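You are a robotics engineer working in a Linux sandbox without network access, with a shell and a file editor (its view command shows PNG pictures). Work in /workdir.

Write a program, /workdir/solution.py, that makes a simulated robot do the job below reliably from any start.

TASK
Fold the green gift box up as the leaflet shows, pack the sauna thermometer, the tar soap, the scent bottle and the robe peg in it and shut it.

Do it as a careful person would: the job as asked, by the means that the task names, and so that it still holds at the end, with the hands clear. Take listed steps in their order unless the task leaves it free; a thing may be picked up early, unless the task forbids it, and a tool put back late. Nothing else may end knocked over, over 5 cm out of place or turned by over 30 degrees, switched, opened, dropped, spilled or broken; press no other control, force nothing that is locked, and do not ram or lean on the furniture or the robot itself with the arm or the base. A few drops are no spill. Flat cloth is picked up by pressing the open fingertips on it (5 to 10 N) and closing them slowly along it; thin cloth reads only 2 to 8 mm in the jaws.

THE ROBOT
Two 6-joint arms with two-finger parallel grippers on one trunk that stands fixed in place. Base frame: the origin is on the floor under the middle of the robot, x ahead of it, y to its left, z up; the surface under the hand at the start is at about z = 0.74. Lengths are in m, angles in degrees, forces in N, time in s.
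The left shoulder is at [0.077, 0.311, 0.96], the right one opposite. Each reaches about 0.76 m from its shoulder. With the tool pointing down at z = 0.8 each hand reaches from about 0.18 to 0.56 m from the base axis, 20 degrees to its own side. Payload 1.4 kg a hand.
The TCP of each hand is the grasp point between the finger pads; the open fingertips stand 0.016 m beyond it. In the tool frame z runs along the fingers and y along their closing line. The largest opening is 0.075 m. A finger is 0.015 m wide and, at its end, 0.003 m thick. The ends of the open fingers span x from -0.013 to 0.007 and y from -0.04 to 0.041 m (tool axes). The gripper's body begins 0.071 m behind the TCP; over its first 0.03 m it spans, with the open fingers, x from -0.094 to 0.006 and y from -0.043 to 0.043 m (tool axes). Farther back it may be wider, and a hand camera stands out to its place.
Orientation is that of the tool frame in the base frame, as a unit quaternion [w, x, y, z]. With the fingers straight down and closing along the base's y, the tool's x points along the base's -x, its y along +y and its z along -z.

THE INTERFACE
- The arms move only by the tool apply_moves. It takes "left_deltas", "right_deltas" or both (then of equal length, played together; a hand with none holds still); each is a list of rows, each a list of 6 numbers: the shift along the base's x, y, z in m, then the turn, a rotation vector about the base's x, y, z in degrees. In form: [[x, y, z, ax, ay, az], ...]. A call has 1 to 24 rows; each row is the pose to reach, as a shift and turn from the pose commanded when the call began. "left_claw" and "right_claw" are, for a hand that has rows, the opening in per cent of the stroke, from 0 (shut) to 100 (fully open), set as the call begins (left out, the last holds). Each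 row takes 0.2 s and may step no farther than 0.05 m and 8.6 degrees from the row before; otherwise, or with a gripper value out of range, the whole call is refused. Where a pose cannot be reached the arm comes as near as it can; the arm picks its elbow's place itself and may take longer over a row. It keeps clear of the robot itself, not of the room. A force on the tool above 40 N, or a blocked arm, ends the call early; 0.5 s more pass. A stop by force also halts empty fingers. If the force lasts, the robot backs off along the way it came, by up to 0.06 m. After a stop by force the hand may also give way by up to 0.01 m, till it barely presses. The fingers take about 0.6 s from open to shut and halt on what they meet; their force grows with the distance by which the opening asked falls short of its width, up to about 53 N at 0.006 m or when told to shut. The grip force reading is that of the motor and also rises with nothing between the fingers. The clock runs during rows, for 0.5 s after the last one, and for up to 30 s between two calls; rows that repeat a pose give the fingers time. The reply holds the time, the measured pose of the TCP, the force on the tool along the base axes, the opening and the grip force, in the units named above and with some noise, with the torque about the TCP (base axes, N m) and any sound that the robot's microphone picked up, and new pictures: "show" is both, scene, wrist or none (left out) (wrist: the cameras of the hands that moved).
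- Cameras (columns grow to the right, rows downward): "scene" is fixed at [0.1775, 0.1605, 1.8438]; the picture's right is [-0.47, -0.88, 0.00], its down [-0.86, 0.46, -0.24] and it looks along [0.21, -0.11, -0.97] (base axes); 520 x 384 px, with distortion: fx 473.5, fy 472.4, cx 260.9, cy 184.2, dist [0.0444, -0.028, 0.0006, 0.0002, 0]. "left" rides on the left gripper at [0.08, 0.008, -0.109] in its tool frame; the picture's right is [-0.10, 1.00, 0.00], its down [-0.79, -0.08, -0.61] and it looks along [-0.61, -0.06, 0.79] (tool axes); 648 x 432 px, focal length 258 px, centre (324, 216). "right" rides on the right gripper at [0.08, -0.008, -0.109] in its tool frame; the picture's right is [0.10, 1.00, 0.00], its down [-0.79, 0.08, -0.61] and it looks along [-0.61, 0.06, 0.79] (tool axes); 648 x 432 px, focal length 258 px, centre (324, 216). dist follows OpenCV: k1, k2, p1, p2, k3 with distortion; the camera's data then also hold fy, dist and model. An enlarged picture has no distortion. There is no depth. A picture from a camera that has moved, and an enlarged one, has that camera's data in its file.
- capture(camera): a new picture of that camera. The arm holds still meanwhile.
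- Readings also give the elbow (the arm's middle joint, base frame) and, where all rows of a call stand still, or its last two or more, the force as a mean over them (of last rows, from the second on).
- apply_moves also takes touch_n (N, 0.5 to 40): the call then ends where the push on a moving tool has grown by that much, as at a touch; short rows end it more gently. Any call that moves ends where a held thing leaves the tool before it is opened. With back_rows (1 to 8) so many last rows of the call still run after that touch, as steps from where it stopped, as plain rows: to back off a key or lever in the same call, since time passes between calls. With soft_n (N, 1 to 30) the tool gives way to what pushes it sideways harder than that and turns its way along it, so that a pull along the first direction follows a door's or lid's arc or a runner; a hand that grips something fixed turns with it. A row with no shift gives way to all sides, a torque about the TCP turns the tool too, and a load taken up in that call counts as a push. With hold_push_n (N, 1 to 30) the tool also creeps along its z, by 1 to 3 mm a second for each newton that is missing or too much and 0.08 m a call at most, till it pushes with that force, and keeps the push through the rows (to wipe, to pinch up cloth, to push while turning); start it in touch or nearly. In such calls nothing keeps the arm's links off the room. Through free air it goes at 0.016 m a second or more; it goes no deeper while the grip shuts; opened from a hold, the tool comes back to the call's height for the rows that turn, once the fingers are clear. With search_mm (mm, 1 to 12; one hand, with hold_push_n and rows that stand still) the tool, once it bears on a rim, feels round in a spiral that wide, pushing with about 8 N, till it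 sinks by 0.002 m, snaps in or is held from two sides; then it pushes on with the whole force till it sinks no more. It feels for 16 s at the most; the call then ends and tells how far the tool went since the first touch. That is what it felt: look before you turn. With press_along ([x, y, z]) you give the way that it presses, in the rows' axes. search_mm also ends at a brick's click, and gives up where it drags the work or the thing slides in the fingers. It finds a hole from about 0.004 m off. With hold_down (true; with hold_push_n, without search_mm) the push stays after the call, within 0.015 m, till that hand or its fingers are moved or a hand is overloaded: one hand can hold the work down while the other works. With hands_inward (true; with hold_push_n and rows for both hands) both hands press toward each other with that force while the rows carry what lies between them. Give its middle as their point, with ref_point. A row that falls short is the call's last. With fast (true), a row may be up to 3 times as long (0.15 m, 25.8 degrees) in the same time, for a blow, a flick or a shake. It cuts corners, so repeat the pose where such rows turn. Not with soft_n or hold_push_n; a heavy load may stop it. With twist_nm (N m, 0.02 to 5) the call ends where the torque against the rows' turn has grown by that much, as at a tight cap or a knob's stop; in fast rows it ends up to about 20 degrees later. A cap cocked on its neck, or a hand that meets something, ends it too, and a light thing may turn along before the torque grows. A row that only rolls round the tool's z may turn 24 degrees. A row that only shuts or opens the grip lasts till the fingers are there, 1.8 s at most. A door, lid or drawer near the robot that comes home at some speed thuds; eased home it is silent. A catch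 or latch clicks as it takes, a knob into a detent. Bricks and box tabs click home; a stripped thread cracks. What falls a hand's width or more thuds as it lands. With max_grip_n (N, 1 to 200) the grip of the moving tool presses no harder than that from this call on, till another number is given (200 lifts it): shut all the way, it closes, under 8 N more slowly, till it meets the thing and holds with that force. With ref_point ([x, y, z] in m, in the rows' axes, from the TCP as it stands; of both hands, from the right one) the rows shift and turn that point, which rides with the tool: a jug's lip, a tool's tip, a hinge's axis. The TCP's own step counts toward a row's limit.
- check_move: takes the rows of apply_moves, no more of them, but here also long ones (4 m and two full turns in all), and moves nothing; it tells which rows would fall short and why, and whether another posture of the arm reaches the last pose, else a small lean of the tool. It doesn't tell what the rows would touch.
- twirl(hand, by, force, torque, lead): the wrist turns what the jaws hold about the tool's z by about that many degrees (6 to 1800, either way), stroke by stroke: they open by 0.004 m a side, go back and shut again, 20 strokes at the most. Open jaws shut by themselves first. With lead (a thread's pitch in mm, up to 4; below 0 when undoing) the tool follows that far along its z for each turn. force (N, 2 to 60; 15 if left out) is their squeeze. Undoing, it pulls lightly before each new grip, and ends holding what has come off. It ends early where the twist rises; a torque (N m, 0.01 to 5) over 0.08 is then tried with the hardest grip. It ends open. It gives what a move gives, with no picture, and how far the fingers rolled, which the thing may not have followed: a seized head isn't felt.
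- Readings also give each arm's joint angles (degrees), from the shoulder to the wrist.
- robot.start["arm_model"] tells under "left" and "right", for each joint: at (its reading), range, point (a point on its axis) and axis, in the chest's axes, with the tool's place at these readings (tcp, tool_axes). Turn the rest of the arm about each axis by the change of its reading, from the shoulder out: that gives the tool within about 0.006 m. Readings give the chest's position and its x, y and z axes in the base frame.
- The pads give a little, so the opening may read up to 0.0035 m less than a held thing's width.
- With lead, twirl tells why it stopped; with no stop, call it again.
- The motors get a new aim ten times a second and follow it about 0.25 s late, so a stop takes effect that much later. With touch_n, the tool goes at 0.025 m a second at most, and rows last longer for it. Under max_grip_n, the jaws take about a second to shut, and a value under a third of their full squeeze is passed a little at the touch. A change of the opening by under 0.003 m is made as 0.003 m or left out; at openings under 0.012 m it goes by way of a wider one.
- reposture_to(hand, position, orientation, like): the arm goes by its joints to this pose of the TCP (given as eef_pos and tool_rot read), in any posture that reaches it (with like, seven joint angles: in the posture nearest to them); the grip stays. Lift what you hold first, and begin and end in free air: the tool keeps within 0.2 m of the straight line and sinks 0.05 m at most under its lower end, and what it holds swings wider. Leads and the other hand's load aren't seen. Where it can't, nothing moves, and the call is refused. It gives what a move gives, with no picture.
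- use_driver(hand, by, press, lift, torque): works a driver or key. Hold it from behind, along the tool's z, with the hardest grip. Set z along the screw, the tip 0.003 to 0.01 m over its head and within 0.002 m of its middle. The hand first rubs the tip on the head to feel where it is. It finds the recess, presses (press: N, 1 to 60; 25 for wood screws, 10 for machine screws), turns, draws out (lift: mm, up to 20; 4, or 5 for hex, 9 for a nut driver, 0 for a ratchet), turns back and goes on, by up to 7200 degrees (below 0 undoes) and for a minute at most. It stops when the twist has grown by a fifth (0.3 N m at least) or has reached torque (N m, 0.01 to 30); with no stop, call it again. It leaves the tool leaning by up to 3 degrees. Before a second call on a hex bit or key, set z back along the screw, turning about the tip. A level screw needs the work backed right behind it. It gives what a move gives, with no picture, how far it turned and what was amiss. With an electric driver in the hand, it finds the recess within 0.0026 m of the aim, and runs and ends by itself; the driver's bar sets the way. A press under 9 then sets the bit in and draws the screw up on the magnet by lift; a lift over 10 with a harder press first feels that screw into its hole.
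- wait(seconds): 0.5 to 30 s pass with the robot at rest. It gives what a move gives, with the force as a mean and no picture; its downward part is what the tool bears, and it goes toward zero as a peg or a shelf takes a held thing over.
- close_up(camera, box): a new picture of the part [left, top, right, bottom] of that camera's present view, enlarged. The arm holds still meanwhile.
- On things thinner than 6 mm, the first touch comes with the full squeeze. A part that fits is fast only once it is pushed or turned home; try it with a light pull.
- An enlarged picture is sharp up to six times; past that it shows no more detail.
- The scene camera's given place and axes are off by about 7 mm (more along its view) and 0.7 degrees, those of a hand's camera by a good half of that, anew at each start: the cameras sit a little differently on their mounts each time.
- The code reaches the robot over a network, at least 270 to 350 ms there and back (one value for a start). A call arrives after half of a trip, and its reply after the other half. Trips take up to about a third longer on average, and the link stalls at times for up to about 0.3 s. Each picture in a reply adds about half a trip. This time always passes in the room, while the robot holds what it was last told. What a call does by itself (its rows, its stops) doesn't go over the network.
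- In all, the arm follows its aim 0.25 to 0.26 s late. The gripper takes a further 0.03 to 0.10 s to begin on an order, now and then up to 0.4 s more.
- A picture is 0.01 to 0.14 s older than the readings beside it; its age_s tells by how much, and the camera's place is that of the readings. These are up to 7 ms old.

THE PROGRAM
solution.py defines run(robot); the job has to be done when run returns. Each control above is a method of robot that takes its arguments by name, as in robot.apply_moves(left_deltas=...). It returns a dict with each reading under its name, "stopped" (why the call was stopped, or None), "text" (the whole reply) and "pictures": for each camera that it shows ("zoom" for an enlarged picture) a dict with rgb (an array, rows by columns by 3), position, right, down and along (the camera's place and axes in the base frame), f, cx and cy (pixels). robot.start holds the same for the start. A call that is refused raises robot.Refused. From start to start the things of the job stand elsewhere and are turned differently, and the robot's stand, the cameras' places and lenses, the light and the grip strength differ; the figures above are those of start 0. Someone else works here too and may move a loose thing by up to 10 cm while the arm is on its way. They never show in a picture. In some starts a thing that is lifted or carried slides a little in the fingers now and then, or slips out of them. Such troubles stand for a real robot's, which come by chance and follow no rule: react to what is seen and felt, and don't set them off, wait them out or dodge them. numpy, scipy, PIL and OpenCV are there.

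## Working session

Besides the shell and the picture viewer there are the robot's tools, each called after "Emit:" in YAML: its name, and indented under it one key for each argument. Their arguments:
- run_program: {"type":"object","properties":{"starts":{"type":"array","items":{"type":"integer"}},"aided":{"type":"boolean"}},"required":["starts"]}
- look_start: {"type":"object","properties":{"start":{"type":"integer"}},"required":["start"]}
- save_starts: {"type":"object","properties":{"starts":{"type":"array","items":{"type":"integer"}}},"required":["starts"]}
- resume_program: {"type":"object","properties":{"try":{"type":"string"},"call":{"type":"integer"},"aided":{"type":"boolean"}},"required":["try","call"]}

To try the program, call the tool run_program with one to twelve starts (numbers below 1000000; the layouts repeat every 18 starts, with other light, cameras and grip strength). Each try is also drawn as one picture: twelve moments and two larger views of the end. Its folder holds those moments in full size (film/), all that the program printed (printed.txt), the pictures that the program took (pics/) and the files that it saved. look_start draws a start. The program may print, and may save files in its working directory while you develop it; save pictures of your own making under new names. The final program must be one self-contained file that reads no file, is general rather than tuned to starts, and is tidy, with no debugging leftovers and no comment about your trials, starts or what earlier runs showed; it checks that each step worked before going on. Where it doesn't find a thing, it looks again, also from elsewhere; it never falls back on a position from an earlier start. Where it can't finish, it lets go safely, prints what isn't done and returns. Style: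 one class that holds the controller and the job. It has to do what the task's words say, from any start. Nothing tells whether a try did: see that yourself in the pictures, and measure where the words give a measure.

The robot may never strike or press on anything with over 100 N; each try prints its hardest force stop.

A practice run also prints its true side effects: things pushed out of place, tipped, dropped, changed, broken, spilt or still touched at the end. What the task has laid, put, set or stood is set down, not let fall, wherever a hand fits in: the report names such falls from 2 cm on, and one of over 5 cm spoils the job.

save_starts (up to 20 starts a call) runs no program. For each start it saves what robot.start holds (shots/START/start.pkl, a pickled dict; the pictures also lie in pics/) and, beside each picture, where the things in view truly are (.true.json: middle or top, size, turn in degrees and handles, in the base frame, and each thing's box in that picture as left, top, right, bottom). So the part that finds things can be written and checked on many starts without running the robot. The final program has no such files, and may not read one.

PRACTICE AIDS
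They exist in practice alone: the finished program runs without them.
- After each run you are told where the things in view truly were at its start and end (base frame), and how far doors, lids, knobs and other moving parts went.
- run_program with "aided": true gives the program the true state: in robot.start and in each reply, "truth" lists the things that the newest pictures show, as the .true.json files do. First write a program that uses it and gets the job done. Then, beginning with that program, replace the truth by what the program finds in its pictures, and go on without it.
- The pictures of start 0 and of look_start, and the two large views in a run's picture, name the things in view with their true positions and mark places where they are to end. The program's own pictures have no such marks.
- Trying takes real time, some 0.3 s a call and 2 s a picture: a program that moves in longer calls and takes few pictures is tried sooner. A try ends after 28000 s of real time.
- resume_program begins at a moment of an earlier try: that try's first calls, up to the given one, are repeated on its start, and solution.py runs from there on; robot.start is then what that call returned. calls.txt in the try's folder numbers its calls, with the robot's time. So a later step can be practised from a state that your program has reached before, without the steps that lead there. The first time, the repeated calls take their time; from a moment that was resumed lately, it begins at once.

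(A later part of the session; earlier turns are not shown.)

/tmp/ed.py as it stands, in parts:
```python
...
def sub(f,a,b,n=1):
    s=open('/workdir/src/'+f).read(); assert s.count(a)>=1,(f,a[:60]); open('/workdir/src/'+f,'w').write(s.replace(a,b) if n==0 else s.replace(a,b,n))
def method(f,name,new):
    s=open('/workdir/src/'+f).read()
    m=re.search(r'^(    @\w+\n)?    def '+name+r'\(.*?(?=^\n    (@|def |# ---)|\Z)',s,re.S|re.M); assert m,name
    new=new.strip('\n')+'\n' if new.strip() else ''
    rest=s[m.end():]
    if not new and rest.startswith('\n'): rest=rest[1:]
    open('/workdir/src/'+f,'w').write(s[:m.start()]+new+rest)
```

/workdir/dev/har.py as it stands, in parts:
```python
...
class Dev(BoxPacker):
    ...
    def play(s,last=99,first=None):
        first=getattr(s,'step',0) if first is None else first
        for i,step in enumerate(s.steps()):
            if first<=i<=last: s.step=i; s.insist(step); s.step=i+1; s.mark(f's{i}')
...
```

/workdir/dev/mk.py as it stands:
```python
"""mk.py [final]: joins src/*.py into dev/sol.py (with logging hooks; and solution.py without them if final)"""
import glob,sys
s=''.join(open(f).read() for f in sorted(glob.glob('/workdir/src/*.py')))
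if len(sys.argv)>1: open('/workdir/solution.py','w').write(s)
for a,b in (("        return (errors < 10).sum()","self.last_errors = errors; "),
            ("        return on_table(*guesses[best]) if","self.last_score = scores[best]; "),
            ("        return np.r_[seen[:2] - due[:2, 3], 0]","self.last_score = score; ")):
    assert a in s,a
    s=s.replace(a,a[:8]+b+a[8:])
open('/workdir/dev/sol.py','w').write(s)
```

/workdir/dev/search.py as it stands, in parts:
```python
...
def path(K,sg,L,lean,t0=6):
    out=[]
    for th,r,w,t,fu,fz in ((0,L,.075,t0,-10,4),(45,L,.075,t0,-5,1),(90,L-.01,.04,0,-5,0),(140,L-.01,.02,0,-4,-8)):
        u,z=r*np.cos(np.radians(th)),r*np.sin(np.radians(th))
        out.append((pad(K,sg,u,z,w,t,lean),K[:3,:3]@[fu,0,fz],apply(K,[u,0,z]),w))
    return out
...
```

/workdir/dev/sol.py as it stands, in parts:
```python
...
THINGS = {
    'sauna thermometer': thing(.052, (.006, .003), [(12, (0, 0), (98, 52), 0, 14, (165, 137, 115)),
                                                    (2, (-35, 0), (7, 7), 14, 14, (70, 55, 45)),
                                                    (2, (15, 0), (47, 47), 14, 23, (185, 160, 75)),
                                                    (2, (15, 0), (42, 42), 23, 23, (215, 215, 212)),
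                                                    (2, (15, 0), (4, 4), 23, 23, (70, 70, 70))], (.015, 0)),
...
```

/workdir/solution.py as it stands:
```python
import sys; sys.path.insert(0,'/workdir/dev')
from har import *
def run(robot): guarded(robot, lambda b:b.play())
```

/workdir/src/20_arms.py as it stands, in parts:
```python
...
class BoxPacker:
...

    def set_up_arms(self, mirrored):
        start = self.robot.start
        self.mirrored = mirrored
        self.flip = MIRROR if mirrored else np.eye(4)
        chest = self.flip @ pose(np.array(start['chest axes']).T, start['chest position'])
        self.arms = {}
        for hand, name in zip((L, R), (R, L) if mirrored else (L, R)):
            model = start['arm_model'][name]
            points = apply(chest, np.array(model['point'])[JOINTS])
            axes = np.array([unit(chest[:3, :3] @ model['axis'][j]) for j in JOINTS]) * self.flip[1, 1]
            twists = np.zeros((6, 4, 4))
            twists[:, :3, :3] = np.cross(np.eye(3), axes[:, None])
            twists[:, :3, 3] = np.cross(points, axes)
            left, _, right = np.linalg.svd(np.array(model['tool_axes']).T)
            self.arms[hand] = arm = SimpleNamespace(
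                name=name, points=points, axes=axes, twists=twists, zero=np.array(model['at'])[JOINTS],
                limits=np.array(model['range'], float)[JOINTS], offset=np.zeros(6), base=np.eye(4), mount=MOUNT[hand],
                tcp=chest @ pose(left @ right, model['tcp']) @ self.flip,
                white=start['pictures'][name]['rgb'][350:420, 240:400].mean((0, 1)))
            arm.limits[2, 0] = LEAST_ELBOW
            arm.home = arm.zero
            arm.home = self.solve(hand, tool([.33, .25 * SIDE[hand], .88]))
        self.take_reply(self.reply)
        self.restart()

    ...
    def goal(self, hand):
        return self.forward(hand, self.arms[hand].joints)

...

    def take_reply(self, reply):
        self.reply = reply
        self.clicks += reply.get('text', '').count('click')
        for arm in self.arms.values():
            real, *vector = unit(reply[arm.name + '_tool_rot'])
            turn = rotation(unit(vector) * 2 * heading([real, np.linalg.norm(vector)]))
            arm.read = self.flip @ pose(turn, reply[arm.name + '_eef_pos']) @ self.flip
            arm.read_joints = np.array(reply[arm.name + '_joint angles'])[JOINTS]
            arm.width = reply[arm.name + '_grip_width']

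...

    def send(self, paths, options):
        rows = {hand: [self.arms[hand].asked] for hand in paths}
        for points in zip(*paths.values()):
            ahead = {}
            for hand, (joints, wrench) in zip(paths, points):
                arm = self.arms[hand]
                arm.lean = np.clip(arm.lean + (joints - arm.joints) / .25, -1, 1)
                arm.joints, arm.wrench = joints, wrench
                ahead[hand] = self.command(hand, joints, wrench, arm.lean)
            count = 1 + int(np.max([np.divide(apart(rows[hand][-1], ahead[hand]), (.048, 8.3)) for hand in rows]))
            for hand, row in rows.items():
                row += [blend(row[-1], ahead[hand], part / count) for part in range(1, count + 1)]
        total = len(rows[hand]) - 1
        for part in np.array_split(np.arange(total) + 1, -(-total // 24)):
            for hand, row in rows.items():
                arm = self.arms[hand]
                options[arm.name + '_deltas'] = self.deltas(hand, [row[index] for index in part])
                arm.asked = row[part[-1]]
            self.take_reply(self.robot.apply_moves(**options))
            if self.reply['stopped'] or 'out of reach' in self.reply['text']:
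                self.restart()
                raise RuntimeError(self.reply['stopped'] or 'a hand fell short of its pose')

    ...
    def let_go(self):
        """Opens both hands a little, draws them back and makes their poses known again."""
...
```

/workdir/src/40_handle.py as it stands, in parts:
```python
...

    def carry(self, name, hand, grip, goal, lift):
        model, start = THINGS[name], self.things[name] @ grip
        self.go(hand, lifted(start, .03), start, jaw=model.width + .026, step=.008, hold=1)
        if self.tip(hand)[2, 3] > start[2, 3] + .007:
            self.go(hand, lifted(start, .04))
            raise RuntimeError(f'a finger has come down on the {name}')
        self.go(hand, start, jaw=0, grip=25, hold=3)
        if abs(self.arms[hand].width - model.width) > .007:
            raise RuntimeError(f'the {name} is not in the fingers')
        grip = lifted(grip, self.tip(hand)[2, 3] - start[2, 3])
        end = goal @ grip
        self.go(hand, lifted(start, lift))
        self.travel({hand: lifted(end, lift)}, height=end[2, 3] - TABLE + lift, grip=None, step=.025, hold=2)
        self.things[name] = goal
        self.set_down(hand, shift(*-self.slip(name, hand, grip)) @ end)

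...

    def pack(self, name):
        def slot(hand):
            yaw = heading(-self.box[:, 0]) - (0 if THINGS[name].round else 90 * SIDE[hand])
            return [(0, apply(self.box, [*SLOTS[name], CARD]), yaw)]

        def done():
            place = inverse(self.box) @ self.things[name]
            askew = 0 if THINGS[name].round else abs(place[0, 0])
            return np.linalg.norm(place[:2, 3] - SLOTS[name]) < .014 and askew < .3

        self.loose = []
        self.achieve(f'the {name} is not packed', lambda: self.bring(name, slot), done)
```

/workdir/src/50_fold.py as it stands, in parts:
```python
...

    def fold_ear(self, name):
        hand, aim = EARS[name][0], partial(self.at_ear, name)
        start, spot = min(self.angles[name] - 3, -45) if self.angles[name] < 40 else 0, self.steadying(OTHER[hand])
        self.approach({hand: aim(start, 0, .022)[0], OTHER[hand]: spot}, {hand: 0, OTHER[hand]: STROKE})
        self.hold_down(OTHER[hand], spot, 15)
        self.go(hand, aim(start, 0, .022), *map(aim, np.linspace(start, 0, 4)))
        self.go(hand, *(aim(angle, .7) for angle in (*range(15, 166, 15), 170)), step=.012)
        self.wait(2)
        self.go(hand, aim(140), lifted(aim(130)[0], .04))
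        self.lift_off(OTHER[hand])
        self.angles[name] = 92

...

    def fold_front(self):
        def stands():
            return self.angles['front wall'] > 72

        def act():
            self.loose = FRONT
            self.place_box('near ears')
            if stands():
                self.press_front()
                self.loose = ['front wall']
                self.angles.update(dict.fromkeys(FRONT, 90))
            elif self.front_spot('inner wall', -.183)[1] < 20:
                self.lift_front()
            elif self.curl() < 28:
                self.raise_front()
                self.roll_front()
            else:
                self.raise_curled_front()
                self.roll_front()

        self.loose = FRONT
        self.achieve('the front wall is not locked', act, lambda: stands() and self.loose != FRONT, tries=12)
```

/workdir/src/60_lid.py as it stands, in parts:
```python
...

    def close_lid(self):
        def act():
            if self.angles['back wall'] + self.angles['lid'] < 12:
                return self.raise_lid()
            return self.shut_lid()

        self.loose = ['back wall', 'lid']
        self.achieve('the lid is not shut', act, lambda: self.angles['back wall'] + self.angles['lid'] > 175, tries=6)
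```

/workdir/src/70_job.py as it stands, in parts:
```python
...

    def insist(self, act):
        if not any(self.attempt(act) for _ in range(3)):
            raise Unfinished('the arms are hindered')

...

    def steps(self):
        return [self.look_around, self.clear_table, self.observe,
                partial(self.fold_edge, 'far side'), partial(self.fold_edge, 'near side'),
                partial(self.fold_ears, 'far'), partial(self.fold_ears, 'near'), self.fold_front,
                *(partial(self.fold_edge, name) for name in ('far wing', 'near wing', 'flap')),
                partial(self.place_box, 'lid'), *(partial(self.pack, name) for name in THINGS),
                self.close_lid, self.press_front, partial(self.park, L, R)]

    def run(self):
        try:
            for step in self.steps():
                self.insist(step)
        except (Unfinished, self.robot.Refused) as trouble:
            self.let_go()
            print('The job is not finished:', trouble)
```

```bash
cd /workdir && cat > /tmp/t.py <<'EOF'
import sys; sys.path.insert(0,'/workdir/dev')
from ed import *
method('40_handle.py','packed','')
method('70_job.py','steps','''
    def steps(self):
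        """The job's steps in their order, each under the words that tell what it does."""
        return {'find the box and the things': self.look_around,
                'make room on the table': self.clear_table,
                'look at the blank again': self.observe,
                **{f'fold up the {name}': partial(self.fold_edge, name) for name in ('far side', 'near side')},
                **{f'fold in the {end} ears': partial(self.fold_ears, end) for end in ('far', 'near')},
                'roll and lock the front wall': self.fold_front,
                **{f'fold up the {name}': partial(self.fold_edge, name) for name in ('far wing', 'near wing', 'flap')},
                'bring the box into reach of both hands': partial(self.place_box, 'lid'),
                **{f'pack the {name}': partial(self.pack, name) for name in THINGS},
                'shut the lid': self.close_lid,
                'press the front wall level': self.press_front,
                'take the hands away': partial(self.park, L, R)}
''')
method('70_job.py','run','''
    def run(self):
        """Does the steps in turn; where one can't be done, lets go and tells what is left."""
        steps = self.steps()
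        try:
            for words in list(steps):
                self.insist(steps[words])
                del steps[words]
        except Exception as trouble:
            with suppress(self.robot.Refused):
                self.let_go()
            print(f'The job is not finished: {trouble}. Still to do: {"; ".join(steps)}.')
''')
sub('70_job.py','''    def insist(self, act):
''','''    def insist(self, act):
        """Does something, and begins anew if it goes wrong."""
''')
sub('20_arms.py','''    def set_up_arms(self, mirrored):
''','''    def set_up_arms(self, mirrored):
        """Builds the arms' models from what the robot tells of itself."""
''')
sub('20_arms.py','''    def take_reply(self, reply):
''','''    def take_reply(self, reply):
        """Notes the readings and the clicks of a reply."""
''')
sub('20_arms.py','''    def send(self, paths, options):
''','''    def send(self, paths, options):
        """Plays paths of joint angles and wrenches on the robot; a stop raises a RuntimeError."""
''')
sub('40_handle.py','''    def carry(self, name, hand, grip, goal, lift):
''','''    def carry(self, name, hand, grip, goal, lift):
        """Grips a thing under a hand, lifts it and sets it down at its goal."""
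''')
sub('40_handle.py','''    def pack(self, name):
''','''    def pack(self, name):
        """Lays a thing in its place in the box."""
''')
sub('50_fold.py','''    def fold_ear(self, name):
''','''    def fold_ear(self, name):
        """Pushes an ear round with the shut fingertips, while the other hand holds the blank."""
''')
sub('50_fold.py','''    def fold_front(self):
''','''    def fold_front(self):
        """Raises the front wall and rolls its inner wall over the ears till it is locked."""
''')
sub('60_lid.py','''    def close_lid(self):
''','''    def close_lid(self):
        """Folds up the back wall and shuts the lid, till it is seen to stay shut."""
''')
EOF
python3 /tmp/t.py; sed -i 's/enumerate(s.steps())/enumerate(s.steps().values())/' dev/har.py; python3 dev/mk.py final; awk 'length>120{print FILENAME":"FNR": "length}' solution.py; tail -45 solution.py; sed -n '/handling the things/,+6p' solution.py; cp -r src bak/src_2010; for s in 270 271 272 273 274 275 276 277 278 279 280 281; do echo -n "$s:$((s%18)) "; done
```

```text
            self.let_go()
            survey = self.locate_blank()
        chance = np.random.default_rng(0)
        for last in (False, False, True):
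            self.park(L, R)
            photos = [photo for hand in SIDE for photo in self.blank_photos(hand, 10, chance)]
            agreeing = [self.calibrate(photos, most) for most in (60, 30, 8)]
            if agreeing[-1] >= 17 or last:
                break
            survey = self.locate_blank()
        self.first_box, self.leaflet = self.box, self.find_leaflet(survey)
        self.map_table(survey + photos)
        self.search(list(THINGS), survey)
        self.stations = {station: self.plan_station(station) for station in STATIONS}

    def steps(self):
        """The job's steps in their order, each under the words that tell what it does."""
        return {'find the box and the things': self.look_around,
                'make room on the table': self.clear_table,
                'look at the blank again': self.observe,
                **{f'fold up the {name}': partial(self.fold_edge, name) for name in ('far side', 'near side')},
                **{f'fold in the {end} ears': partial(self.fold_ears, end) for end in ('far', 'near')},
                'roll and lock the front wall': self.fold_front,
                **{f'fold up the {name}': partial(self.fold_edge, name) for name in ('far wing', 'near wing', 'flap')},
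                'bring the box into reach of both hands': partial(self.place_box, 'lid'),
                **{f'pack the {name}': partial(self.pack, name) for name in THINGS},
                'shut the lid': self.close_lid,
                'press the front wall level': self.press_front,
                'take the hands away': partial(self.park, L, R)}

    def run(self):
        """Does the steps in turn; where one can't be done, lets go and tells what is left."""
        steps = self.steps()
        try:
            for words in list(steps):
                self.insist(steps[words])
                del steps[words]
        except Exception as trouble:
            with suppress(self.robot.Refused):
                self.let_go()
            print(f'The job is not finished: {trouble}. Still to do: {"; ".join(steps)}.')


def run(robot):
    BoxPacker(robot).run()
    # ------------------------------------------------------------------ handling the things

    def free_room(self, name):
        """For each cell, how much room the thing would have there."""
        room = np.minimum(self.room, ndimage.distance_transform_edt(1 - self.footprint(self.box, self.angles)) * CELL)
        for other, place in self.things.items():
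            if other != name:
270:0 271:1 272:2 273:3 274:4 275:5 276:6 277:7 278:8 279:9 280:10 281:11 
```

Emit:
run_program:
  starts: [270,271,272,273,274,275,276,277,278,279]

```text
start 270: the program ran to its end; ended at 1325 s after 560 calls; force stops 0; side effects: none; picture: runs/125_start270/film.png
truly, at the start (base frame, m): green gift box middle [0.347, 0.009, 0.741], turned -166.0 degrees; sauna thermometer middle [0.52, 0.206, 0.752], turned 115.0 degrees; green gift box inside top [0.348, 0.008, 0.743], turned -166.0 degrees; tar soap middle [0.466, 0.365, 0.752], turned -55.0 degrees; scent bottle middle [0.255, -0.38, 0.752], turned -120.0 degrees; robe peg middle [0.385, -0.379, 0.755], turned 104.0 degrees; green gift box front wall middle [0.322, 0.112, 0.741], turned to -0.0 degrees (shut 90.0, open 0.0); green gift box wall top middle [0.316, 0.139, 0.741], turned to -0.0 degrees (shut 90.0, open 0.0); green gift box inner wall middle [0.309, 0.165, 0.741], turned to -0.0 degrees (shut 90.0, open 0.0); green gift box right back ear middle [0.25, -0.123, 0.741], turned to 0.0 degrees (shut 90.0, open 0.0); green gift box back wall middle [0.372, -0.094, 0.741], turned to -0.0 degrees (shut 90.0, open 0.0); green gift box right front ear middle [0.2, 0.084, 0.741], turned to -0.0 degrees (shut 90.0, open 0.0); green gift box left front ear middle [0.444, 0.143, 0.741], turned to -0.0 degrees (shut 90.0, open 0.0); green gift box right lid wing middle [0.285, -0.222, 0.741], turned to 0.0 degrees (shut 90.0, open 0.0); green gift box lid middle [0.396, -0.191, 0.741], turned to 0.0 degrees (shut 90.0, open 0.0); green gift box right side middle [0.225, -0.021, 0.741], turned to 0.0 degrees (shut 90.0, open 0.0)
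truly, at the end (base frame, m): green gift box middle [0.35, 0.007, 0.741], turned -179.0 degrees; green gift box inside top [0.351, 0.005, 0.743], turned -179.0 degrees; green gift box wall top middle [0.349, 0.086, 0.789], turned to 93.9 degrees (shut 90.0, open 0.0); green gift box front wall middle [0.349, 0.089, 0.766], turned to 89.4 degrees (shut 90.0, open 0.0); green gift box back wall middle [0.352, -0.076, 0.766], turned to 87.6 degrees (shut 90.0, open 0.0); green gift box inner wall middle [0.349, 0.082, 0.765], turned to 85.3 degrees (shut 90.0, open 0.0); green gift box lid flap middle [0.349, 0.077, 0.763], turned to 84.8 degrees (shut 90.0, open 0.0); green gift box left back ear middle [0.426, -0.07, 0.765], turned to 89.5 degrees (shut 90.0, open 0.0); green gift box lid middle [0.351, 0.0, 0.786], turned to 94.9 degrees (shut 90.0, open 0.0)
truly, parts that move: green gift box front wall turns from 90 (shut) to 0 (open) degrees: -0 at the start, -1.1 to 90.6 on the way, 89.4 at the end; green gift box wall top turns from 90 (shut) to 0 (open) degrees: -0 at the start, -0.3 to 97.9 on the way, 93.9 at the end; green gift box inner wall turns from 90 (shut) to 0 (open) degrees: -0 at the start, -0.1 to 111 on the way, 85.3 at the end; green gift box right back ear turns from 90 (shut) to 0 (open) degrees: 0 at the start, -76.9 to 163 on the way, 89.5 at the end; green gift box back wall turns from 90 (shut) to 0 (open) degrees: -0 at the start, -1.5 to 90.6 on the way, 87.6 at the end; green gift box right front ear turns from 90 (shut) to 0 (open) degrees: -0 at the start, -76.9 to 162.5 on the way, 89.6 at the end; green gift box left front ear turns from 90 (shut) to 0 (open) degrees: -0 at the start, -75.3 to 161.9 on the way, 89.6 at the end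; green gift box right lid wing turns from 90 (shut) to 0 (open) degrees: 0 at the start, 0 to 167.8 on the way, 96.4 at the end

start 271: the program ran to its end; ended at 1316 s after 572 calls; force stops 0; side effects: none; picture: runs/125_start271/film.png
truly, at the start (base frame, m): green gift box middle [0.334, -0.017, 0.741], turned -4.0 degrees; sauna thermometer middle [0.341, 0.368, 0.752], turned 136.0 degrees; green gift box inside top [0.334, -0.016, 0.743], turned -4.0 degrees; tar soap middle [0.502, 0.288, 0.752], turned 4.0 degrees; scent bottle middle [0.358, -0.509, 0.752], turned -128.0 degrees; robe peg middle [0.424, -0.341, 0.755], turned -98.0 degrees; green gift box back wall middle [0.34, 0.088, 0.741], turned to -0.0 degrees (shut 90.0, open 0.0); green gift box lid middle [0.346, 0.189, 0.741], turned to 0.0 degrees (shut 90.0, open 0.0); green gift box left back ear middle [0.215, 0.095, 0.741], turned to 0.0 degrees (shut 90.0, open 0.0); green gift box left lid wing middle [0.231, 0.199, 0.741], turned to 0.0 degrees (shut 90.0, open 0.0); green gift box right lid wing middle [0.462, 0.185, 0.741], turned to 0.0 degrees (shut 90.0, open 0.0); green gift box right back ear middle [0.465, 0.08, 0.741], turned to 0.0 degrees (shut 90.0, open 0.0); green gift box lid flap middle [0.352, 0.285, 0.741], turned to 0.0 degrees (shut 90.0, open 0.0); green gift box inner wall middle [0.324, -0.177, 0.741], turned to 0.0 degrees (shut 90.0, open 0.0); green gift box wall top middle [0.325, -0.15, 0.741], turned to -0.0 degrees (shut 90.0, open 0.0); green gift box front wall middle [0.327, -0.123, 0.741], turned to -0.0 degrees (shut 90.0, open 0.0)
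truly, at the end (base frame, m): green gift box middle [0.347, -0.014, 0.741], turned 0.0 degrees; green gift box inside top [0.347, -0.012, 0.743], turned 0.0 degrees; green gift box wall top middle [0.346, -0.092, 0.79], turned to 89.5 degrees (shut 90.0, open 0.0); green gift box back wall middle [0.347, 0.069, 0.766], turned to 87.5 degrees (shut 90.0, open 0.0); green gift box front wall middle [0.346, -0.095, 0.766], turned to 89.5 degrees (shut 90.0, open 0.0); green gift box inner wall middle [0.346, -0.089, 0.766], turned to 91.0 degrees (shut 90.0, open 0.0); green gift box right back ear middle [0.421, 0.065, 0.765], turned to 89.5 degrees (shut 90.0, open 0.0); green gift box lid middle [0.347, -0.006, 0.787], turned to 94.5 degrees (shut 90.0, open 0.0)
truly, parts that move: green gift box back wall turns from 90 (shut) to 0 (open) degrees: -0 at the start, -1.5 to 90.6 on the way, 87.5 at the end; green gift box lid turns from 90 (shut) to 0 (open) degrees: 0 at the start, -0.4 to 94.9 on the way, 94.5 at the end; green gift box left back ear turns from 90 (shut) to 0 (open) degrees: 0 at the start, -77 to 165.6 on the way, 89.5 at the end; green gift box left lid wing turns from 90 (shut) to 0 (open) degrees: 0 at the start, 0 to 164.1 on the way, 94 at the end; green gift box right lid wing turns from 90 (shut) to 0 (open) degrees: 0 at the start, 0 to 163.7 on the way, 94.2 at the end; green gift box right back ear turns from 90 (shut) to 0 (open) degrees: 0 at the start, -74.9 to 156.8 on the way, 89.5 at the end; green gift box lid flap turns from 90 (shut) to 0 (open) degrees: 0 at the start, 0 to 119.6 on the way, 83.6 at the end; green gift box inner wall turns from 90 (shut) to 0 (open) degrees: 0 at the start, 0 to 113.5 on the way, 91 at the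 end

start 272: the program ran to its end; ended at 1326 s after 554 calls; force stops 0; side effects: none; picture: runs/125_start272/film.png
truly, at the start (base frame, m): green gift box middle [0.35, 0.085, 0.741], turned 165.0 degrees; sauna thermometer middle [0.409, 0.457, 0.752], turned -136.0 degrees; green gift box inside top [0.349, 0.083, 0.743], turned 165.0 degrees; tar soap middle [0.53, 0.381, 0.752], turned 133.0 degrees; scent bottle middle [0.516, -0.092, 0.752], turned -89.0 degrees; robe peg middle [0.389, -0.323, 0.755], turned -73.0 degrees; green gift box lid flap middle [0.273, -0.207, 0.741], turned to 0.0 degrees (shut 90.0, open 0.0); green gift box left lid wing middle [0.408, -0.147, 0.741], turned to 0.0 degrees (shut 90.0, open 0.0); green gift box lid middle [0.297, -0.115, 0.741], turned to 0.0 degrees (shut 90.0, open 0.0); green gift box right lid wing middle [0.185, -0.088, 0.741], turned to 0.0 degrees (shut 90.0, open 0.0); green gift box right front ear middle [0.255, 0.221, 0.741], turned to -0.0 degrees (shut 90.0, open 0.0); green gift box inner wall middle [0.39, 0.24, 0.741], turned to -0.0 degrees (shut 90.0, open 0.0); green gift box wall top middle [0.383, 0.214, 0.741], turned to -0.0 degrees (shut 90.0, open 0.0); green gift box left back ear middle [0.444, -0.049, 0.741], turned to 0.0 degrees (shut 90.0, open 0.0); green gift box back wall middle [0.323, -0.017, 0.741], turned to -0.0 degrees (shut 90.0, open 0.0)
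truly, at the end (base frame, m): green gift box middle [0.356, 0.019, 0.741], turned -178.0 degrees; green gift box inside top [0.356, 0.017, 0.743], turned -178.0 degrees; green gift box wall top middle [0.353, 0.097, 0.79], turned to 89.0 degrees (shut 90.0, open 0.0); green gift box front wall middle [0.353, 0.101, 0.766], turned to 89.4 degrees (shut 90.0, open 0.0); green gift box inner wall middle [0.353, 0.094, 0.766], turned to 90.4 degrees (shut 90.0, open 0.0); green gift box lid flap middle [0.353, 0.089, 0.765], turned to 85.0 degrees (shut 90.0, open 0.0); green gift box back wall middle [0.358, -0.064, 0.766], turned to 87.5 degrees (shut 90.0, open 0.0); green gift box left back ear middle [0.433, -0.057, 0.765], turned to 89.4 degrees (shut 90.0, open 0.0)
truly, parts that move: green gift box lid flap turns from 90 (shut) to 0 (open) degrees: 0 at the start, 0 to 126.6 on the way, 85 at the end; green gift box left lid wing turns from 90 (shut) to 0 (open) degrees: 0 at the start, 0 to 167.4 on the way, 95.8 at the end; green gift box lid turns from 90 (shut) to 0 (open) degrees: 0 at the start, -0.4 to 94.9 on the way, 94.4 at the end; green gift box right lid wing turns from 90 (shut) to 0 (open) degrees: 0 at the start, 0 to 163.2 on the way, 93.9 at the end; green gift box right front ear turns from 90 (shut) to 0 (open) degrees: -0 at the start, -75.6 to 163.3 on the way, 89.6 at the end; green gift box inner wall turns from 90 (shut) to 0 (open) degrees: -0 at the start, -0.2 to 106.9 on the way, 90.4 at the end; green gift box wall top turns from 90 (shut) to 0 (open) degrees: -0 at the start, -0.3 to 97.8 on the way, 89 at the end; green gift box left back ear turns from 90 (shut) to 0 (open) degrees: 0 at the start, -72.6 to 158.3 on the way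, 89.4 at the end

start 273: the program ran to its end; ended at 1451 s after 618 calls; force stops 1, the hardest at 40 N; side effects: none; picture: runs/125_start273/film.png
truly, at the start (base frame, m): green gift box middle [0.283, 0.064, 0.741], turned 171.0 degrees; sauna thermometer middle [0.444, 0.355, 0.752], turned -81.0 degrees; green gift box inside top [0.283, 0.063, 0.743], turned 171.0 degrees; tar soap middle [0.264, 0.345, 0.752], turned 167.0 degrees; scent bottle middle [0.508, -0.36, 0.752], turned 28.0 degrees; robe peg middle [0.347, -0.393, 0.755], turned -178.0 degrees; green gift box front wall middle [0.299, 0.169, 0.741], turned to -0.0 degrees (shut 90.0, open 0.0); green gift box wall top middle [0.303, 0.196, 0.741], turned to -0.0 degrees (shut 90.0, open 0.0); green gift box inner wall middle [0.307, 0.223, 0.741], turned to -0.0 degrees (shut 90.0, open 0.0); green gift box left front ear middle [0.423, 0.152, 0.741], turned to -0.0 degrees (shut 90.0, open 0.0); green gift box left side middle [0.407, 0.046, 0.741], turned to 0.0 degrees (shut 90.0, open 0.0); green gift box lid middle [0.252, -0.14, 0.741], turned to 0.0 degrees (shut 90.0, open 0.0); green gift box left lid wing middle [0.366, -0.16, 0.741], turned to 0.0 degrees (shut 90.0, open 0.0); green gift box right front ear middle [0.175, 0.189, 0.741], turned to -0.0 degrees (shut 90.0, open 0.0); green gift box right side middle [0.159, 0.083, 0.741], turned to 0.0 degrees (shut 90.0, open 0.0); green gift box back wall middle [0.267, -0.04, 0.741], turned to -0.0 degrees (shut 90.0, open 0.0)
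truly, at the end (base frame, m): green gift box middle [0.356, 0.0, 0.741], turned 180.0 degrees; green gift box inside top [0.356, -0.002, 0.743], turned 180.0 degrees; green gift box wall top middle [0.357, 0.078, 0.789], turned to 91.1 degrees (shut 90.0, open 0.0); green gift box front wall middle [0.357, 0.082, 0.766], turned to 89.4 degrees (shut 90.0, open 0.0); green gift box back wall middle [0.356, -0.083, 0.766], turned to 87.6 degrees (shut 90.0, open 0.0); green gift box inner wall middle [0.357, 0.075, 0.766], turned to 88.0 degrees (shut 90.0, open 0.0); green gift box lid flap middle [0.357, 0.07, 0.763], turned to 84.8 degrees (shut 90.0, open 0.0); green gift box left back ear middle [0.431, -0.079, 0.766], turned to 89.4 degrees (shut 90.0, open 0.0); green gift box lid middle [0.356, -0.007, 0.786], turned to 94.9 degrees (shut 90.0, open 0.0)
truly, parts that move: green gift box front wall turns from 90 (shut) to 0 (open) degrees: -0 at the start, -0.9 to 90.6 on the way, 89.4 at the end; green gift box wall top turns from 90 (shut) to 0 (open) degrees: -0 at the start, -0.3 to 96.4 on the way, 91.1 at the end; green gift box inner wall turns from 90 (shut) to 0 (open) degrees: -0 at the start, -0 to 114.4 on the way, 88 at the end; green gift box left front ear turns from 90 (shut) to 0 (open) degrees: -0 at the start, -76.6 to 161.5 on the way, 89.6 at the end; green gift box left side turns from 90 (shut) to 0 (open) degrees: 0 at the start, 0 to 160.4 on the way, 89.8 at the end; green gift box lid turns from 90 (shut) to 0 (open) degrees: 0 at the start, -0.5 to 94.9 on the way, 94.9 at the end; green gift box left lid wing turns from 90 (shut) to 0 (open) degrees: 0 at the start, 0 to 168.3 on the way, 96.6 at the end; green gift box right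 front ear turns from 90 (shut) to 0 (open) degrees: -0 at the start, -77.2 to 162 on the way, 89.6 at the end
Trying again: stopped in row 1 (right hand): the force on the tool passed its limit at 40 N (the readings are from after the stop); the commanded pose is now the measured one

start 274: the program ran to its end; ended at 1396 s after 577 calls; force stops 1, the hardest at 40 N; side effects: none; picture: runs/125_start274/film.png
truly, at the start (base frame, m): green gift box middle [0.392, -0.123, 0.741], turned 171.0 degrees; sauna thermometer middle [0.467, 0.199, 0.752], turned -40.0 degrees; green gift box inside top [0.392, -0.125, 0.743], turned 171.0 degrees; tar soap middle [0.35, 0.219, 0.752], turned 15.0 degrees; scent bottle middle [0.566, -0.317, 0.752], turned 102.0 degrees; robe peg middle [0.469, -0.534, 0.755], turned 0.0 degrees; green gift box right front ear middle [0.284, 0.002, 0.741], turned to -0.0 degrees (shut 90.0, open 0.0); green gift box right side middle [0.268, -0.104, 0.741], turned to 0.0 degrees (shut 90.0, open 0.0); green gift box wall top middle [0.412, 0.008, 0.741], turned to -0.0 degrees (shut 90.0, open 0.0); green gift box front wall middle [0.408, -0.019, 0.741], turned to -0.0 degrees (shut 90.0, open 0.0); green gift box inner wall middle [0.416, 0.035, 0.741], turned to -0.0 degrees (shut 90.0, open 0.0); green gift box right back ear middle [0.252, -0.208, 0.741], turned to 0.0 degrees (shut 90.0, open 0.0); green gift box right lid wing middle [0.246, -0.313, 0.741], turned to 0.0 degrees (shut 90.0, open 0.0); green gift box back wall middle [0.376, -0.228, 0.741], turned to -0.0 degrees (shut 90.0, open 0.0); green gift box lid middle [0.361, -0.327, 0.741], turned to 0.0 degrees (shut 90.0, open 0.0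); green gift box lid flap middle [0.347, -0.422, 0.741], turned to 0.0 degrees (shut 90.0, open 0.0)
truly, at the end (base frame, m): green gift box middle [0.353, 0.02, 0.741], turned -177.0 degrees; green gift box wall top middle [0.348, 0.099, 0.79], turned to 89.3 degrees (shut 90.0, open 0.0); green gift box front wall middle [0.348, 0.102, 0.766], turned to 89.5 degrees (shut 90.0, open 0.0); green gift box inner wall middle [0.349, 0.096, 0.766], turned to 91.2 degrees (shut 90.0, open 0.0); green gift box back wall middle [0.358, -0.062, 0.766], turned to 87.5 degrees (shut 90.0, open 0.0); green gift box lid flap middle [0.349, 0.091, 0.764], turned to 83.4 degrees (shut 90.0, open 0.0); green gift box left back ear middle [0.431, -0.054, 0.765], turned to 89.5 degrees (shut 90.0, open 0.0)
truly, parts that move: green gift box right front ear turns from 90 (shut) to 0 (open) degrees: -0 at the start, -76.7 to 162.3 on the way, 89.6 at the end; green gift box right side turns from 90 (shut) to 0 (open) degrees: 0 at the start, 0 to 160.3 on the way, 90.8 at the end; green gift box wall top turns from 90 (shut) to 0 (open) degrees: -0 at the start, -0.3 to 98 on the way, 89.3 at the end; green gift box front wall turns from 90 (shut) to 0 (open) degrees: -0 at the start, -1.1 to 90.6 on the way, 89.5 at the end; green gift box inner wall turns from 90 (shut) to 0 (open) degrees: -0 at the start, -0 to 110 on the way, 91.2 at the end; green gift box right back ear turns from 90 (shut) to 0 (open) degrees: 0 at the start, -76.6 to 163.5 on the way, 89.5 at the end; green gift box right lid wing turns from 90 (shut) to 0 (open) degrees: 0 at the start, 0 to 166.3 on the way, 95.5 at the end; green gift box back wall turns from 90 (shut) to 0 (open) degrees: -0 at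 the start, -1.5 to 90.6 on the way, 87.5 at the end
Trying again: stopped in row 1 (right hand): the force on the tool passed its limit at 40 N (the readings are from after the stop); the commanded pose is now the measured one

start 275: the program ran to its end; ended at 1330 s after 566 calls; force stops 2, the hardest at 40 N; side effects: none; picture: runs/125_start275/film.png
truly, at the start (base frame, m): green gift box middle [0.439, 0.141, 0.741], turned 165.0 degrees; sauna thermometer middle [0.452, 0.487, 0.752], turned 131.0 degrees; green gift box inside top [0.438, 0.139, 0.743], turned 165.0 degrees; tar soap middle [0.349, 0.497, 0.752], turned -70.0 degrees; scent bottle middle [0.321, -0.305, 0.752], turned -9.0 degrees; robe peg middle [0.513, -0.332, 0.755], turned -39.0 degrees; green gift box right lid wing middle [0.272, -0.03, 0.741], turned to 0.0 degrees (shut 90.0, open 0.0); green gift box lid middle [0.384, -0.058, 0.741], turned to 0.0 degrees (shut 90.0, open 0.0); green gift box lid flap middle [0.358, -0.151, 0.741], turned to 0.0 degrees (shut 90.0, open 0.0); green gift box right back ear middle [0.29, 0.073, 0.741], turned to 0.0 degrees (shut 90.0, open 0.0); green gift box back wall middle [0.411, 0.039, 0.741], turned to -0.0 degrees (shut 90.0, open 0.0); green gift box right front ear middle [0.346, 0.278, 0.741], turned to -0.0 degrees (shut 90.0, open 0.0); green gift box right side middle [0.318, 0.174, 0.741], turned to 0.0 degrees (shut 90.0, open 0.0); green gift box left lid wing middle [0.494, -0.092, 0.741], turned to 0.0 degrees (shut 90.0, open 0.0); green gift box front wall middle [0.467, 0.243, 0.741], turned to -0.0 degrees (shut 90.0, open 0.0); green gift box wall top middle [0.474, 0.269, 0.741], turned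 to -0.0 degrees (shut 90.0, open 0.0)
truly, at the end (base frame, m): green gift box middle [0.363, 0.008, 0.741], turned -179.0 degrees; green gift box inside top [0.363, 0.006, 0.743], turned -179.0 degrees; green gift box wall top middle [0.361, 0.086, 0.79], turned to 88.8 degrees (shut 90.0, open 0.0); green gift box front wall middle [0.361, 0.089, 0.766], turned to 89.5 degrees (shut 90.0, open 0.0); green gift box inner wall middle [0.361, 0.083, 0.766], turned to 91.8 degrees (shut 90.0, open 0.0); green gift box lid flap middle [0.361, 0.078, 0.765], turned to 83.7 degrees (shut 90.0, open 0.0); green gift box back wall middle [0.364, -0.075, 0.766], turned to 87.5 degrees (shut 90.0, open 0.0); green gift box left back ear middle [0.438, -0.07, 0.765], turned to 89.4 degrees (shut 90.0, open 0.0)
truly, parts that move: green gift box right lid wing turns from 90 (shut) to 0 (open) degrees: 0 at the start, 0 to 164 on the way, 93.9 at the end; green gift box lid turns from 90 (shut) to 0 (open) degrees: 0 at the start, -0.4 to 94.9 on the way, 94.4 at the end; green gift box lid flap turns from 90 (shut) to 0 (open) degrees: 0 at the start, 0 to 121.6 on the way, 83.7 at the end; green gift box right back ear turns from 90 (shut) to 0 (open) degrees: 0 at the start, -75.5 to 161.1 on the way, 89.5 at the end; green gift box back wall turns from 90 (shut) to 0 (open) degrees: -0 at the start, -1.4 to 90.5 on the way, 87.5 at the end; green gift box right front ear turns from 90 (shut) to 0 (open) degrees: -0 at the start, -75.5 to 160.7 on the way, 89.6 at the end; green gift box right side turns from 90 (shut) to 0 (open) degrees: 0 at the start, 0 to 160 on the way, 91.4 at the end; green gift box left lid wing turns from 90 (shut) to 0 (open) degrees: 0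 at the start, 0 to 162.5 on the way, 93.8 at the end
Trying again: stopped in row 2 (right hand): the force on the tool passed its limit at 40 N (the readings are from after the stop); the commanded pose is now the measured one
Trying again: stopped in row 1 (right hand): the force on the tool passed its limit at 40 N (the readings are from after the stop); the commanded pose is now the measured one

start 276: the program ran to its end; ended at 1352 s after 554 calls; force stops 0; side effects: none; picture: runs/125_start276/film.png
truly, at the start (base frame, m): green gift box middle [0.339, 0.028, 0.741], turned -161.0 degrees; sauna thermometer middle [0.472, 0.338, 0.752], turned 115.0 degrees; green gift box inside top [0.339, 0.026, 0.743], turned -161.0 degrees; tar soap middle [0.53, 0.205, 0.752], turned -64.0 degrees; scent bottle middle [0.543, -0.381, 0.752], turned 51.0 degrees; robe peg middle [0.35, -0.356, 0.755], turned -102.0 degrees; green gift box front wall middle [0.304, 0.128, 0.741], turned to -0.0 degrees (shut 90.0, open 0.0); green gift box right lid wing middle [0.298, -0.208, 0.741], turned to 0.0 degrees (shut 90.0, open 0.0); green gift box wall top middle [0.295, 0.154, 0.741], turned to -0.0 degrees (shut 90.0, open 0.0); green gift box lid middle [0.406, -0.167, 0.741], turned to 0.0 degrees (shut 90.0, open 0.0); green gift box inner wall middle [0.286, 0.179, 0.741], turned to -0.0 degrees (shut 90.0, open 0.0); green gift box lid flap middle [0.438, -0.258, 0.741], turned to 0.0 degrees (shut 90.0, open 0.0); green gift box right back ear middle [0.255, -0.113, 0.741], turned to 0.0 degrees (shut 90.0, open 0.0); green gift box left front ear middle [0.422, 0.17, 0.741], turned to -0.0 degrees (shut 90.0, open 0.0); green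 gift box back wall middle [0.373, -0.072, 0.741], turned to -0.0 degrees (shut 90.0, open 0.0); green gift box left side middle [0.457, 0.069, 0.741], turned to 0.0 degrees (shut 90.0, open 0.0)
truly, at the end (base frame, m): green gift box middle [0.348, 0.002, 0.741], turned -179.0 degrees; green gift box inside top [0.348, 0.001, 0.743], turned -179.0 degrees; green gift box wall top middle [0.347, 0.081, 0.79], turned to 88.5 degrees (shut 90.0, open 0.0); green gift box front wall middle [0.347, 0.084, 0.766], turned to 89.4 degrees (shut 90.0, open 0.0); green gift box back wall middle [0.349, -0.08, 0.766], turned to 87.5 degrees (shut 90.0, open 0.0); green gift box inner wall middle [0.347, 0.077, 0.766], turned to 91.4 degrees (shut 90.0, open 0.0); green gift box lid flap middle [0.347, 0.073, 0.766], turned to 85.0 degrees (shut 90.0, open 0.0); green gift box left back ear middle [0.423, -0.076, 0.765], turned to 89.5 degrees (shut 90.0, open 0.0); green gift box lid middle [0.348, -0.005, 0.788], turned to 93.9 degrees (shut 90.0, open 0.0)
truly, parts that move: green gift box front wall turns from 90 (shut) to 0 (open) degrees: -0 at the start, -1.4 to 90.7 on the way, 89.4 at the end; green gift box right lid wing turns from 90 (shut) to 0 (open) degrees: 0 at the start, 0 to 169.4 on the way, 97.3 at the end; green gift box wall top turns from 90 (shut) to 0 (open) degrees: -0 at the start, -0.3 to 97.7 on the way, 88.5 at the end; green gift box lid turns from 90 (shut) to 0 (open) degrees: 0 at the start, -0.4 to 94.9 on the way, 93.9 at the end; green gift box inner wall turns from 90 (shut) to 0 (open) degrees: -0 at the start, -0.1 to 109.2 on the way, 91.4 at the end; green gift box lid flap turns from 90 (shut) to 0 (open) degrees: 0 at the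 start, 0 to 129 on the way, 85 at the end; green gift box right back ear turns from 90 (shut) to 0 (open) degrees: 0 at the start, -77.5 to 162.3 on the way, 89.5 at the end; green gift box left front ear turns from 90 (shut) to 0 (open) degrees: -0 at the start, -74.4 to 165.3 on the way, 89.6 at the end

start 277: the program ran to its end; ended at 1339 s after 570 calls; force stops 0; side effects: none; picture: runs/125_start277/film.png
truly, at the start (base frame, m): green gift box middle [0.347, 0.041, 0.741], turned -173.0 degrees; sauna thermometer middle [0.426, 0.403, 0.752], turned -173.0 degrees; green gift box inside top [0.347, 0.039, 0.743], turned -173.0 degrees; tar soap middle [0.326, 0.31, 0.752], turned -125.0 degrees; scent bottle middle [0.332, -0.353, 0.752], turned 179.0 degrees; robe peg middle [0.576, -0.272, 0.755], turned 136.0 degrees; green gift box inner wall middle [0.328, 0.2, 0.741], turned to -0.0 degrees (shut 90.0, open 0.0); green gift box wall top middle [0.331, 0.173, 0.741], turned to -0.0 degrees (shut 90.0, open 0.0); green gift box front wall middle [0.334, 0.146, 0.741], turned to -0.0 degrees (shut 90.0, open 0.0); green gift box left front ear middle [0.459, 0.162, 0.741], turned to -0.0 degrees (shut 90.0, open 0.0); green gift box right front ear middle [0.21, 0.133, 0.741], turned to -0.0 degrees (shut 90.0, open 0.0); green gift box right back ear middle [0.234, -0.078, 0.741], turned to 0.0 degrees (shut 90.0, open 0.0); green gift box back wall middle [0.359, -0.064, 0.741], turned to -0.0 degrees (shut 90.0, open 0.0); green gift box right lid wing middle [0.256, -0.18, 0.741], turned to 0.0 degrees (shut 90.0, open 0.0); green gift box left side middle [0.471, 0.056, 0.741], turned to 0.0 degrees (shut 90.0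, open 0.0); green gift box right side middle [0.222, 0.027, 0.741], turned to 0.0 degrees (shut 90.0, open 0.0)
truly, at the end (base frame, m): green gift box middle [0.366, 0.001, 0.741], turned 180.0 degrees; green gift box inside top [0.366, -0.001, 0.743], turned 180.0 degrees; green gift box wall top middle [0.366, 0.079, 0.79], turned to 89.2 degrees (shut 90.0, open 0.0); green gift box front wall middle [0.366, 0.083, 0.766], turned to 89.5 degrees (shut 90.0, open 0.0); green gift box back wall middle [0.366, -0.082, 0.766], turned to 87.5 degrees (shut 90.0, open 0.0); green gift box inner wall middle [0.366, 0.076, 0.766], turned to 91.4 degrees (shut 90.0, open 0.0); green gift box lid flap middle [0.366, 0.072, 0.764], turned to 83.4 degrees (shut 90.0, open 0.0); green gift box left back ear middle [0.44, -0.078, 0.765], turned to 89.5 degrees (shut 90.0, open 0.0); green gift box lid middle [0.366, -0.006, 0.786], turned to 94.7 degrees (shut 90.0, open 0.0)
truly, parts that move: green gift box inner wall turns from 90 (shut) to 0 (open) degrees: -0 at the start, -0.8 to 109.3 on the way, 91.4 at the end; green gift box wall top turns from 90 (shut) to 0 (open) degrees: -0 at the start, -0.3 to 98 on the way, 89.2 at the end; green gift box front wall turns from 90 (shut) to 0 (open) degrees: -0 at the start, -1 to 90.6 on the way, 89.5 at the end; green gift box left front ear turns from 90 (shut) to 0 (open) degrees: -0 at the start, -72.8 to 162.1 on the way, 89.6 at the end; green gift box right front ear turns from 90 (shut) to 0 (open) degrees: -0 at the start, -74.6 to 161.1 on the way, 89.6 at the end; green gift box right back ear turns from 90 (shut) to 0 (open) degrees: 0 at the start, -74.6 to 160.9 on the way, 89.5 at the end; green gift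 box back wall turns from 90 (shut) to 0 (open) degrees: -0 at the start, -1.5 to 90.5 on the way, 87.5 at the end; green gift box right lid wing turns from 90 (shut) to 0 (open) degrees: 0 at the start, 0 to 163.3 on the way, 93.7 at the end

start 278: the program ran to its end; ended at 1308 s after 568 calls; force stops 0; side effects: none; picture: runs/125_start278/film.png
truly, at the start (base frame, m): green gift box middle [0.41, 0.033, 0.741], turned -175.0 degrees; sauna thermometer middle [0.527, 0.305, 0.752], turned -162.0 degrees; green gift box inside top [0.41, 0.031, 0.743], turned -175.0 degrees; tar soap middle [0.351, 0.326, 0.752], turned 142.0 degrees; scent bottle middle [0.442, -0.377, 0.752], turned 161.0 degrees; robe peg middle [0.246, -0.259, 0.755], turned -102.0 degrees; green gift box right front ear middle [0.275, 0.129, 0.741], turned to -0.0 degrees (shut 90.0, open 0.0); green gift box front wall middle [0.4, 0.139, 0.741], turned to -0.0 degrees (shut 90.0, open 0.0); green gift box right side middle [0.285, 0.022, 0.741], turned to 0.0 degrees (shut 90.0, open 0.0); green gift box right back ear middle [0.294, -0.083, 0.741], turned to 0.0 degrees (shut 90.0, open 0.0); green gift box wall top middle [0.398, 0.166, 0.741], turned to -0.0 degrees (shut 90.0, open 0.0); green gift box right lid wing middle [0.314, -0.186, 0.741], turned to 0.0 degrees (shut 90.0, open 0.0); green gift box inner wall middle [0.395, 0.193, 0.741], turned to -0.0 degrees (shut 90.0, open 0.0); green gift box back wall middle [0.419, -0.072, 0.741], turned to -0.0 degrees (shut 90.0, open 0.0); green gift box lid middle [0.428, -0.172, 0.741], turned to 0.0 degrees (shut 90.0, open 0.0); green gift box lid flap middle [0.437, -0.268, 0.741], turned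 to 0.0 degrees (shut 90.0, open 0.0)
truly, at the end (base frame, m): green gift box middle [0.339, 0.005, 0.741], turned -179.0 degrees; green gift box inside top [0.339, 0.004, 0.743], turned -179.0 degrees; green gift box wall top middle [0.338, 0.084, 0.789], turned to 93.9 degrees (shut 90.0, open 0.0); green gift box front wall middle [0.338, 0.087, 0.766], turned to 89.4 degrees (shut 90.0, open 0.0); green gift box back wall middle [0.339, -0.077, 0.766], turned to 87.5 degrees (shut 90.0, open 0.0); green gift box inner wall middle [0.338, 0.08, 0.765], turned to 85.3 degrees (shut 90.0, open 0.0); green gift box lid flap middle [0.338, 0.076, 0.764], turned to 85.0 degrees (shut 90.0, open 0.0); green gift box lid middle [0.339, -0.002, 0.787], turned to 94.7 degrees (shut 90.0, open 0.0)
truly, parts that move: green gift box right front ear turns from 90 (shut) to 0 (open) degrees: -0 at the start, -75.6 to 162.4 on the way, 89.6 at the end; green gift box front wall turns from 90 (shut) to 0 (open) degrees: -0 at the start, -0.7 to 90.6 on the way, 89.4 at the end; green gift box right side turns from 90 (shut) to 0 (open) degrees: 0 at the start, 0 to 160 on the way, 91.4 at the end; green gift box right back ear turns from 90 (shut) to 0 (open) degrees: 0 at the start, -75.6 to 162.5 on the way, 89.5 at the end; green gift box wall top turns from 90 (shut) to 0 (open) degrees: -0 at the start, -0.3 to 97.9 on the way, 93.9 at the end; green gift box right lid wing turns from 90 (shut) to 0 (open) degrees: 0 at the start, 0 to 163.7 on the way, 93.4 at the end; green gift box inner wall turns from 90 (shut) to 0 (open) degrees: -0 at the start, -0 to 109.2 on the way, 85.3 at the end; green gift box back wall turns from 90 (shut) to 0 (open) degrees: -0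 at the start, -1.5 to 90.5 on the way, 87.5 at the end

start 279: the program ran to its end; ended at 1368 s after 571 calls; force stops 1, the hardest at 40 N; side effects: none; picture: runs/125_start279/film.png
truly, at the start (base frame, m): green gift box middle [0.319, -0.081, 0.741], turned -179.0 degrees; sauna thermometer middle [0.419, 0.393, 0.752], turned -154.0 degrees; green gift box inside top [0.319, -0.083, 0.743], turned -179.0 degrees; tar soap middle [0.307, 0.306, 0.752], turned -5.0 degrees; scent bottle middle [0.532, -0.308, 0.752], turned -69.0 degrees; robe peg middle [0.352, -0.49, 0.755], turned -126.0 degrees; green gift box inner wall middle [0.315, 0.079, 0.741], turned to 0.0 degrees (shut 90.0, open 0.0); green gift box wall top middle [0.316, 0.052, 0.741], turned to -0.0 degrees (shut 90.0, open 0.0); green gift box front wall middle [0.317, 0.025, 0.741], turned to -0.0 degrees (shut 90.0, open 0.0); green gift box right front ear middle [0.191, 0.023, 0.741], turned to -0.0 degrees (shut 90.0, open 0.0); green gift box left front ear middle [0.442, 0.029, 0.741], turned to -0.0 degrees (shut 90.0, open 0.0); green gift box back wall middle [0.322, -0.187, 0.741], turned to -0.0 degrees (shut 90.0, open 0.0); green gift box right back ear middle [0.197, -0.19, 0.741], turned to 0.0 degrees (shut 90.0, open 0.0); green gift box lid middle [0.325, -0.287, 0.741], turned to 0.0 degrees (shut 90.0, open 0.0); green gift box right side middle [0.194, -0.084, 0.741], turned to 0.0 degrees (shut 90.0, open 0.0); green gift box right lid wing middle [0.209, -0.293, 0.741], turned to 0.0 degrees (shut 90.0, open 0.0)
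truly, at the end (base frame, m): green gift box middle [0.339, 0.0, 0.741], turned -179.0 degrees; green gift box inside top [0.339, -0.002, 0.743], turned -179.0 degrees; green gift box wall top middle [0.339, 0.078, 0.789], turned to 94.7 degrees (shut 90.0, open 0.0); green gift box front wall middle [0.338, 0.082, 0.766], turned to 89.4 degrees (shut 90.0, open 0.0); green gift box back wall middle [0.34, -0.083, 0.766], turned to 87.5 degrees (shut 90.0, open 0.0); green gift box inner wall middle [0.339, 0.075, 0.765], turned to 84.5 degrees (shut 90.0, open 0.0); green gift box lid flap middle [0.339, 0.07, 0.764], turned to 85.0 degrees (shut 90.0, open 0.0); green gift box lid middle [0.339, -0.007, 0.787], turned to 94.6 degrees (shut 90.0, open 0.0)
truly, parts that move: green gift box inner wall turns from 90 (shut) to 0 (open) degrees: 0 at the start, 0 to 110.9 on the way, 84.5 at the end; green gift box wall top turns from 90 (shut) to 0 (open) degrees: -0 at the start, -0.3 to 98 on the way, 94.7 at the end; green gift box front wall turns from 90 (shut) to 0 (open) degrees: -0 at the start, -1.4 to 90.7 on the way, 89.4 at the end; green gift box right front ear turns from 90 (shut) to 0 (open) degrees: -0 at the start, -78.2 to 162.1 on the way, 89.6 at the end; green gift box left front ear turns from 90 (shut) to 0 (open) degrees: -0 at the start, -76.3 to 167.1 on the way, 89.6 at the end; green gift box back wall turns from 90 (shut) to 0 (open) degrees: -0 at the start, -1.5 to 90.6 on the way, 87.5 at the end; green gift box right back ear turns from 90 (shut) to 0 (open) degrees: 0 at the start, -78.2 to 164.7 on the way, 89.5 at the end; green gift box lid turns from 90 (shut) to 0 (open) degrees: 0 at the start, -0.5 to 94.9 on the way, 94.6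 at the end
Trying again: stopped in row 1 (left hand): the force on the tool passed its limit at 40 N (the readings are from after the stop); the commanded pose is now the measured one
```

```bash
cd /workdir && cp solution.py bak/solution_run125.py; ls runs/125_start270 runs/125_start270/film; ls runs/125_start270/pics | grep png | tail -22; tail -50 runs/125_start270/calls.txt | cut -c1-90 | grep -n capture
```

```text
runs/125_start270:
calls.txt
film
film.png
pics
printed.txt
solution.py

runs/125_start270/film:
00_0s.png
01_45s.png
02_89s.png
03_133s.png
04_227s.png
05_328s.png
06_408s.png
07_561s.png
08_780s.png
09_970s.png
10_1136s.png
11_1325s.png
532_left.png
535_left.png
536_right.png
538_right.png
540_right.png
546_right.png
552_right.png
554_left.png
555_right.png
557_right.png
560_right.png
566_right.png
572_right.png
574_left.png
575_right.png
577_left.png
587_left.png
588_right.png
591_left.png
609_left.png
610_right.png
612_left.png
2:512 1211.8 s capture
8:518 1221.8 s capture
10:520 1226.9 s capture
11:521 1227.4 s capture
13:523 1233.1 s capture
23:533 1255.6 s capture
24:534 1256.1 s capture
26:536 1263.1 s capture
44:554 1307.5 s capture
45:555 1308.0 s capture
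47:557 1314.9 s capture
```

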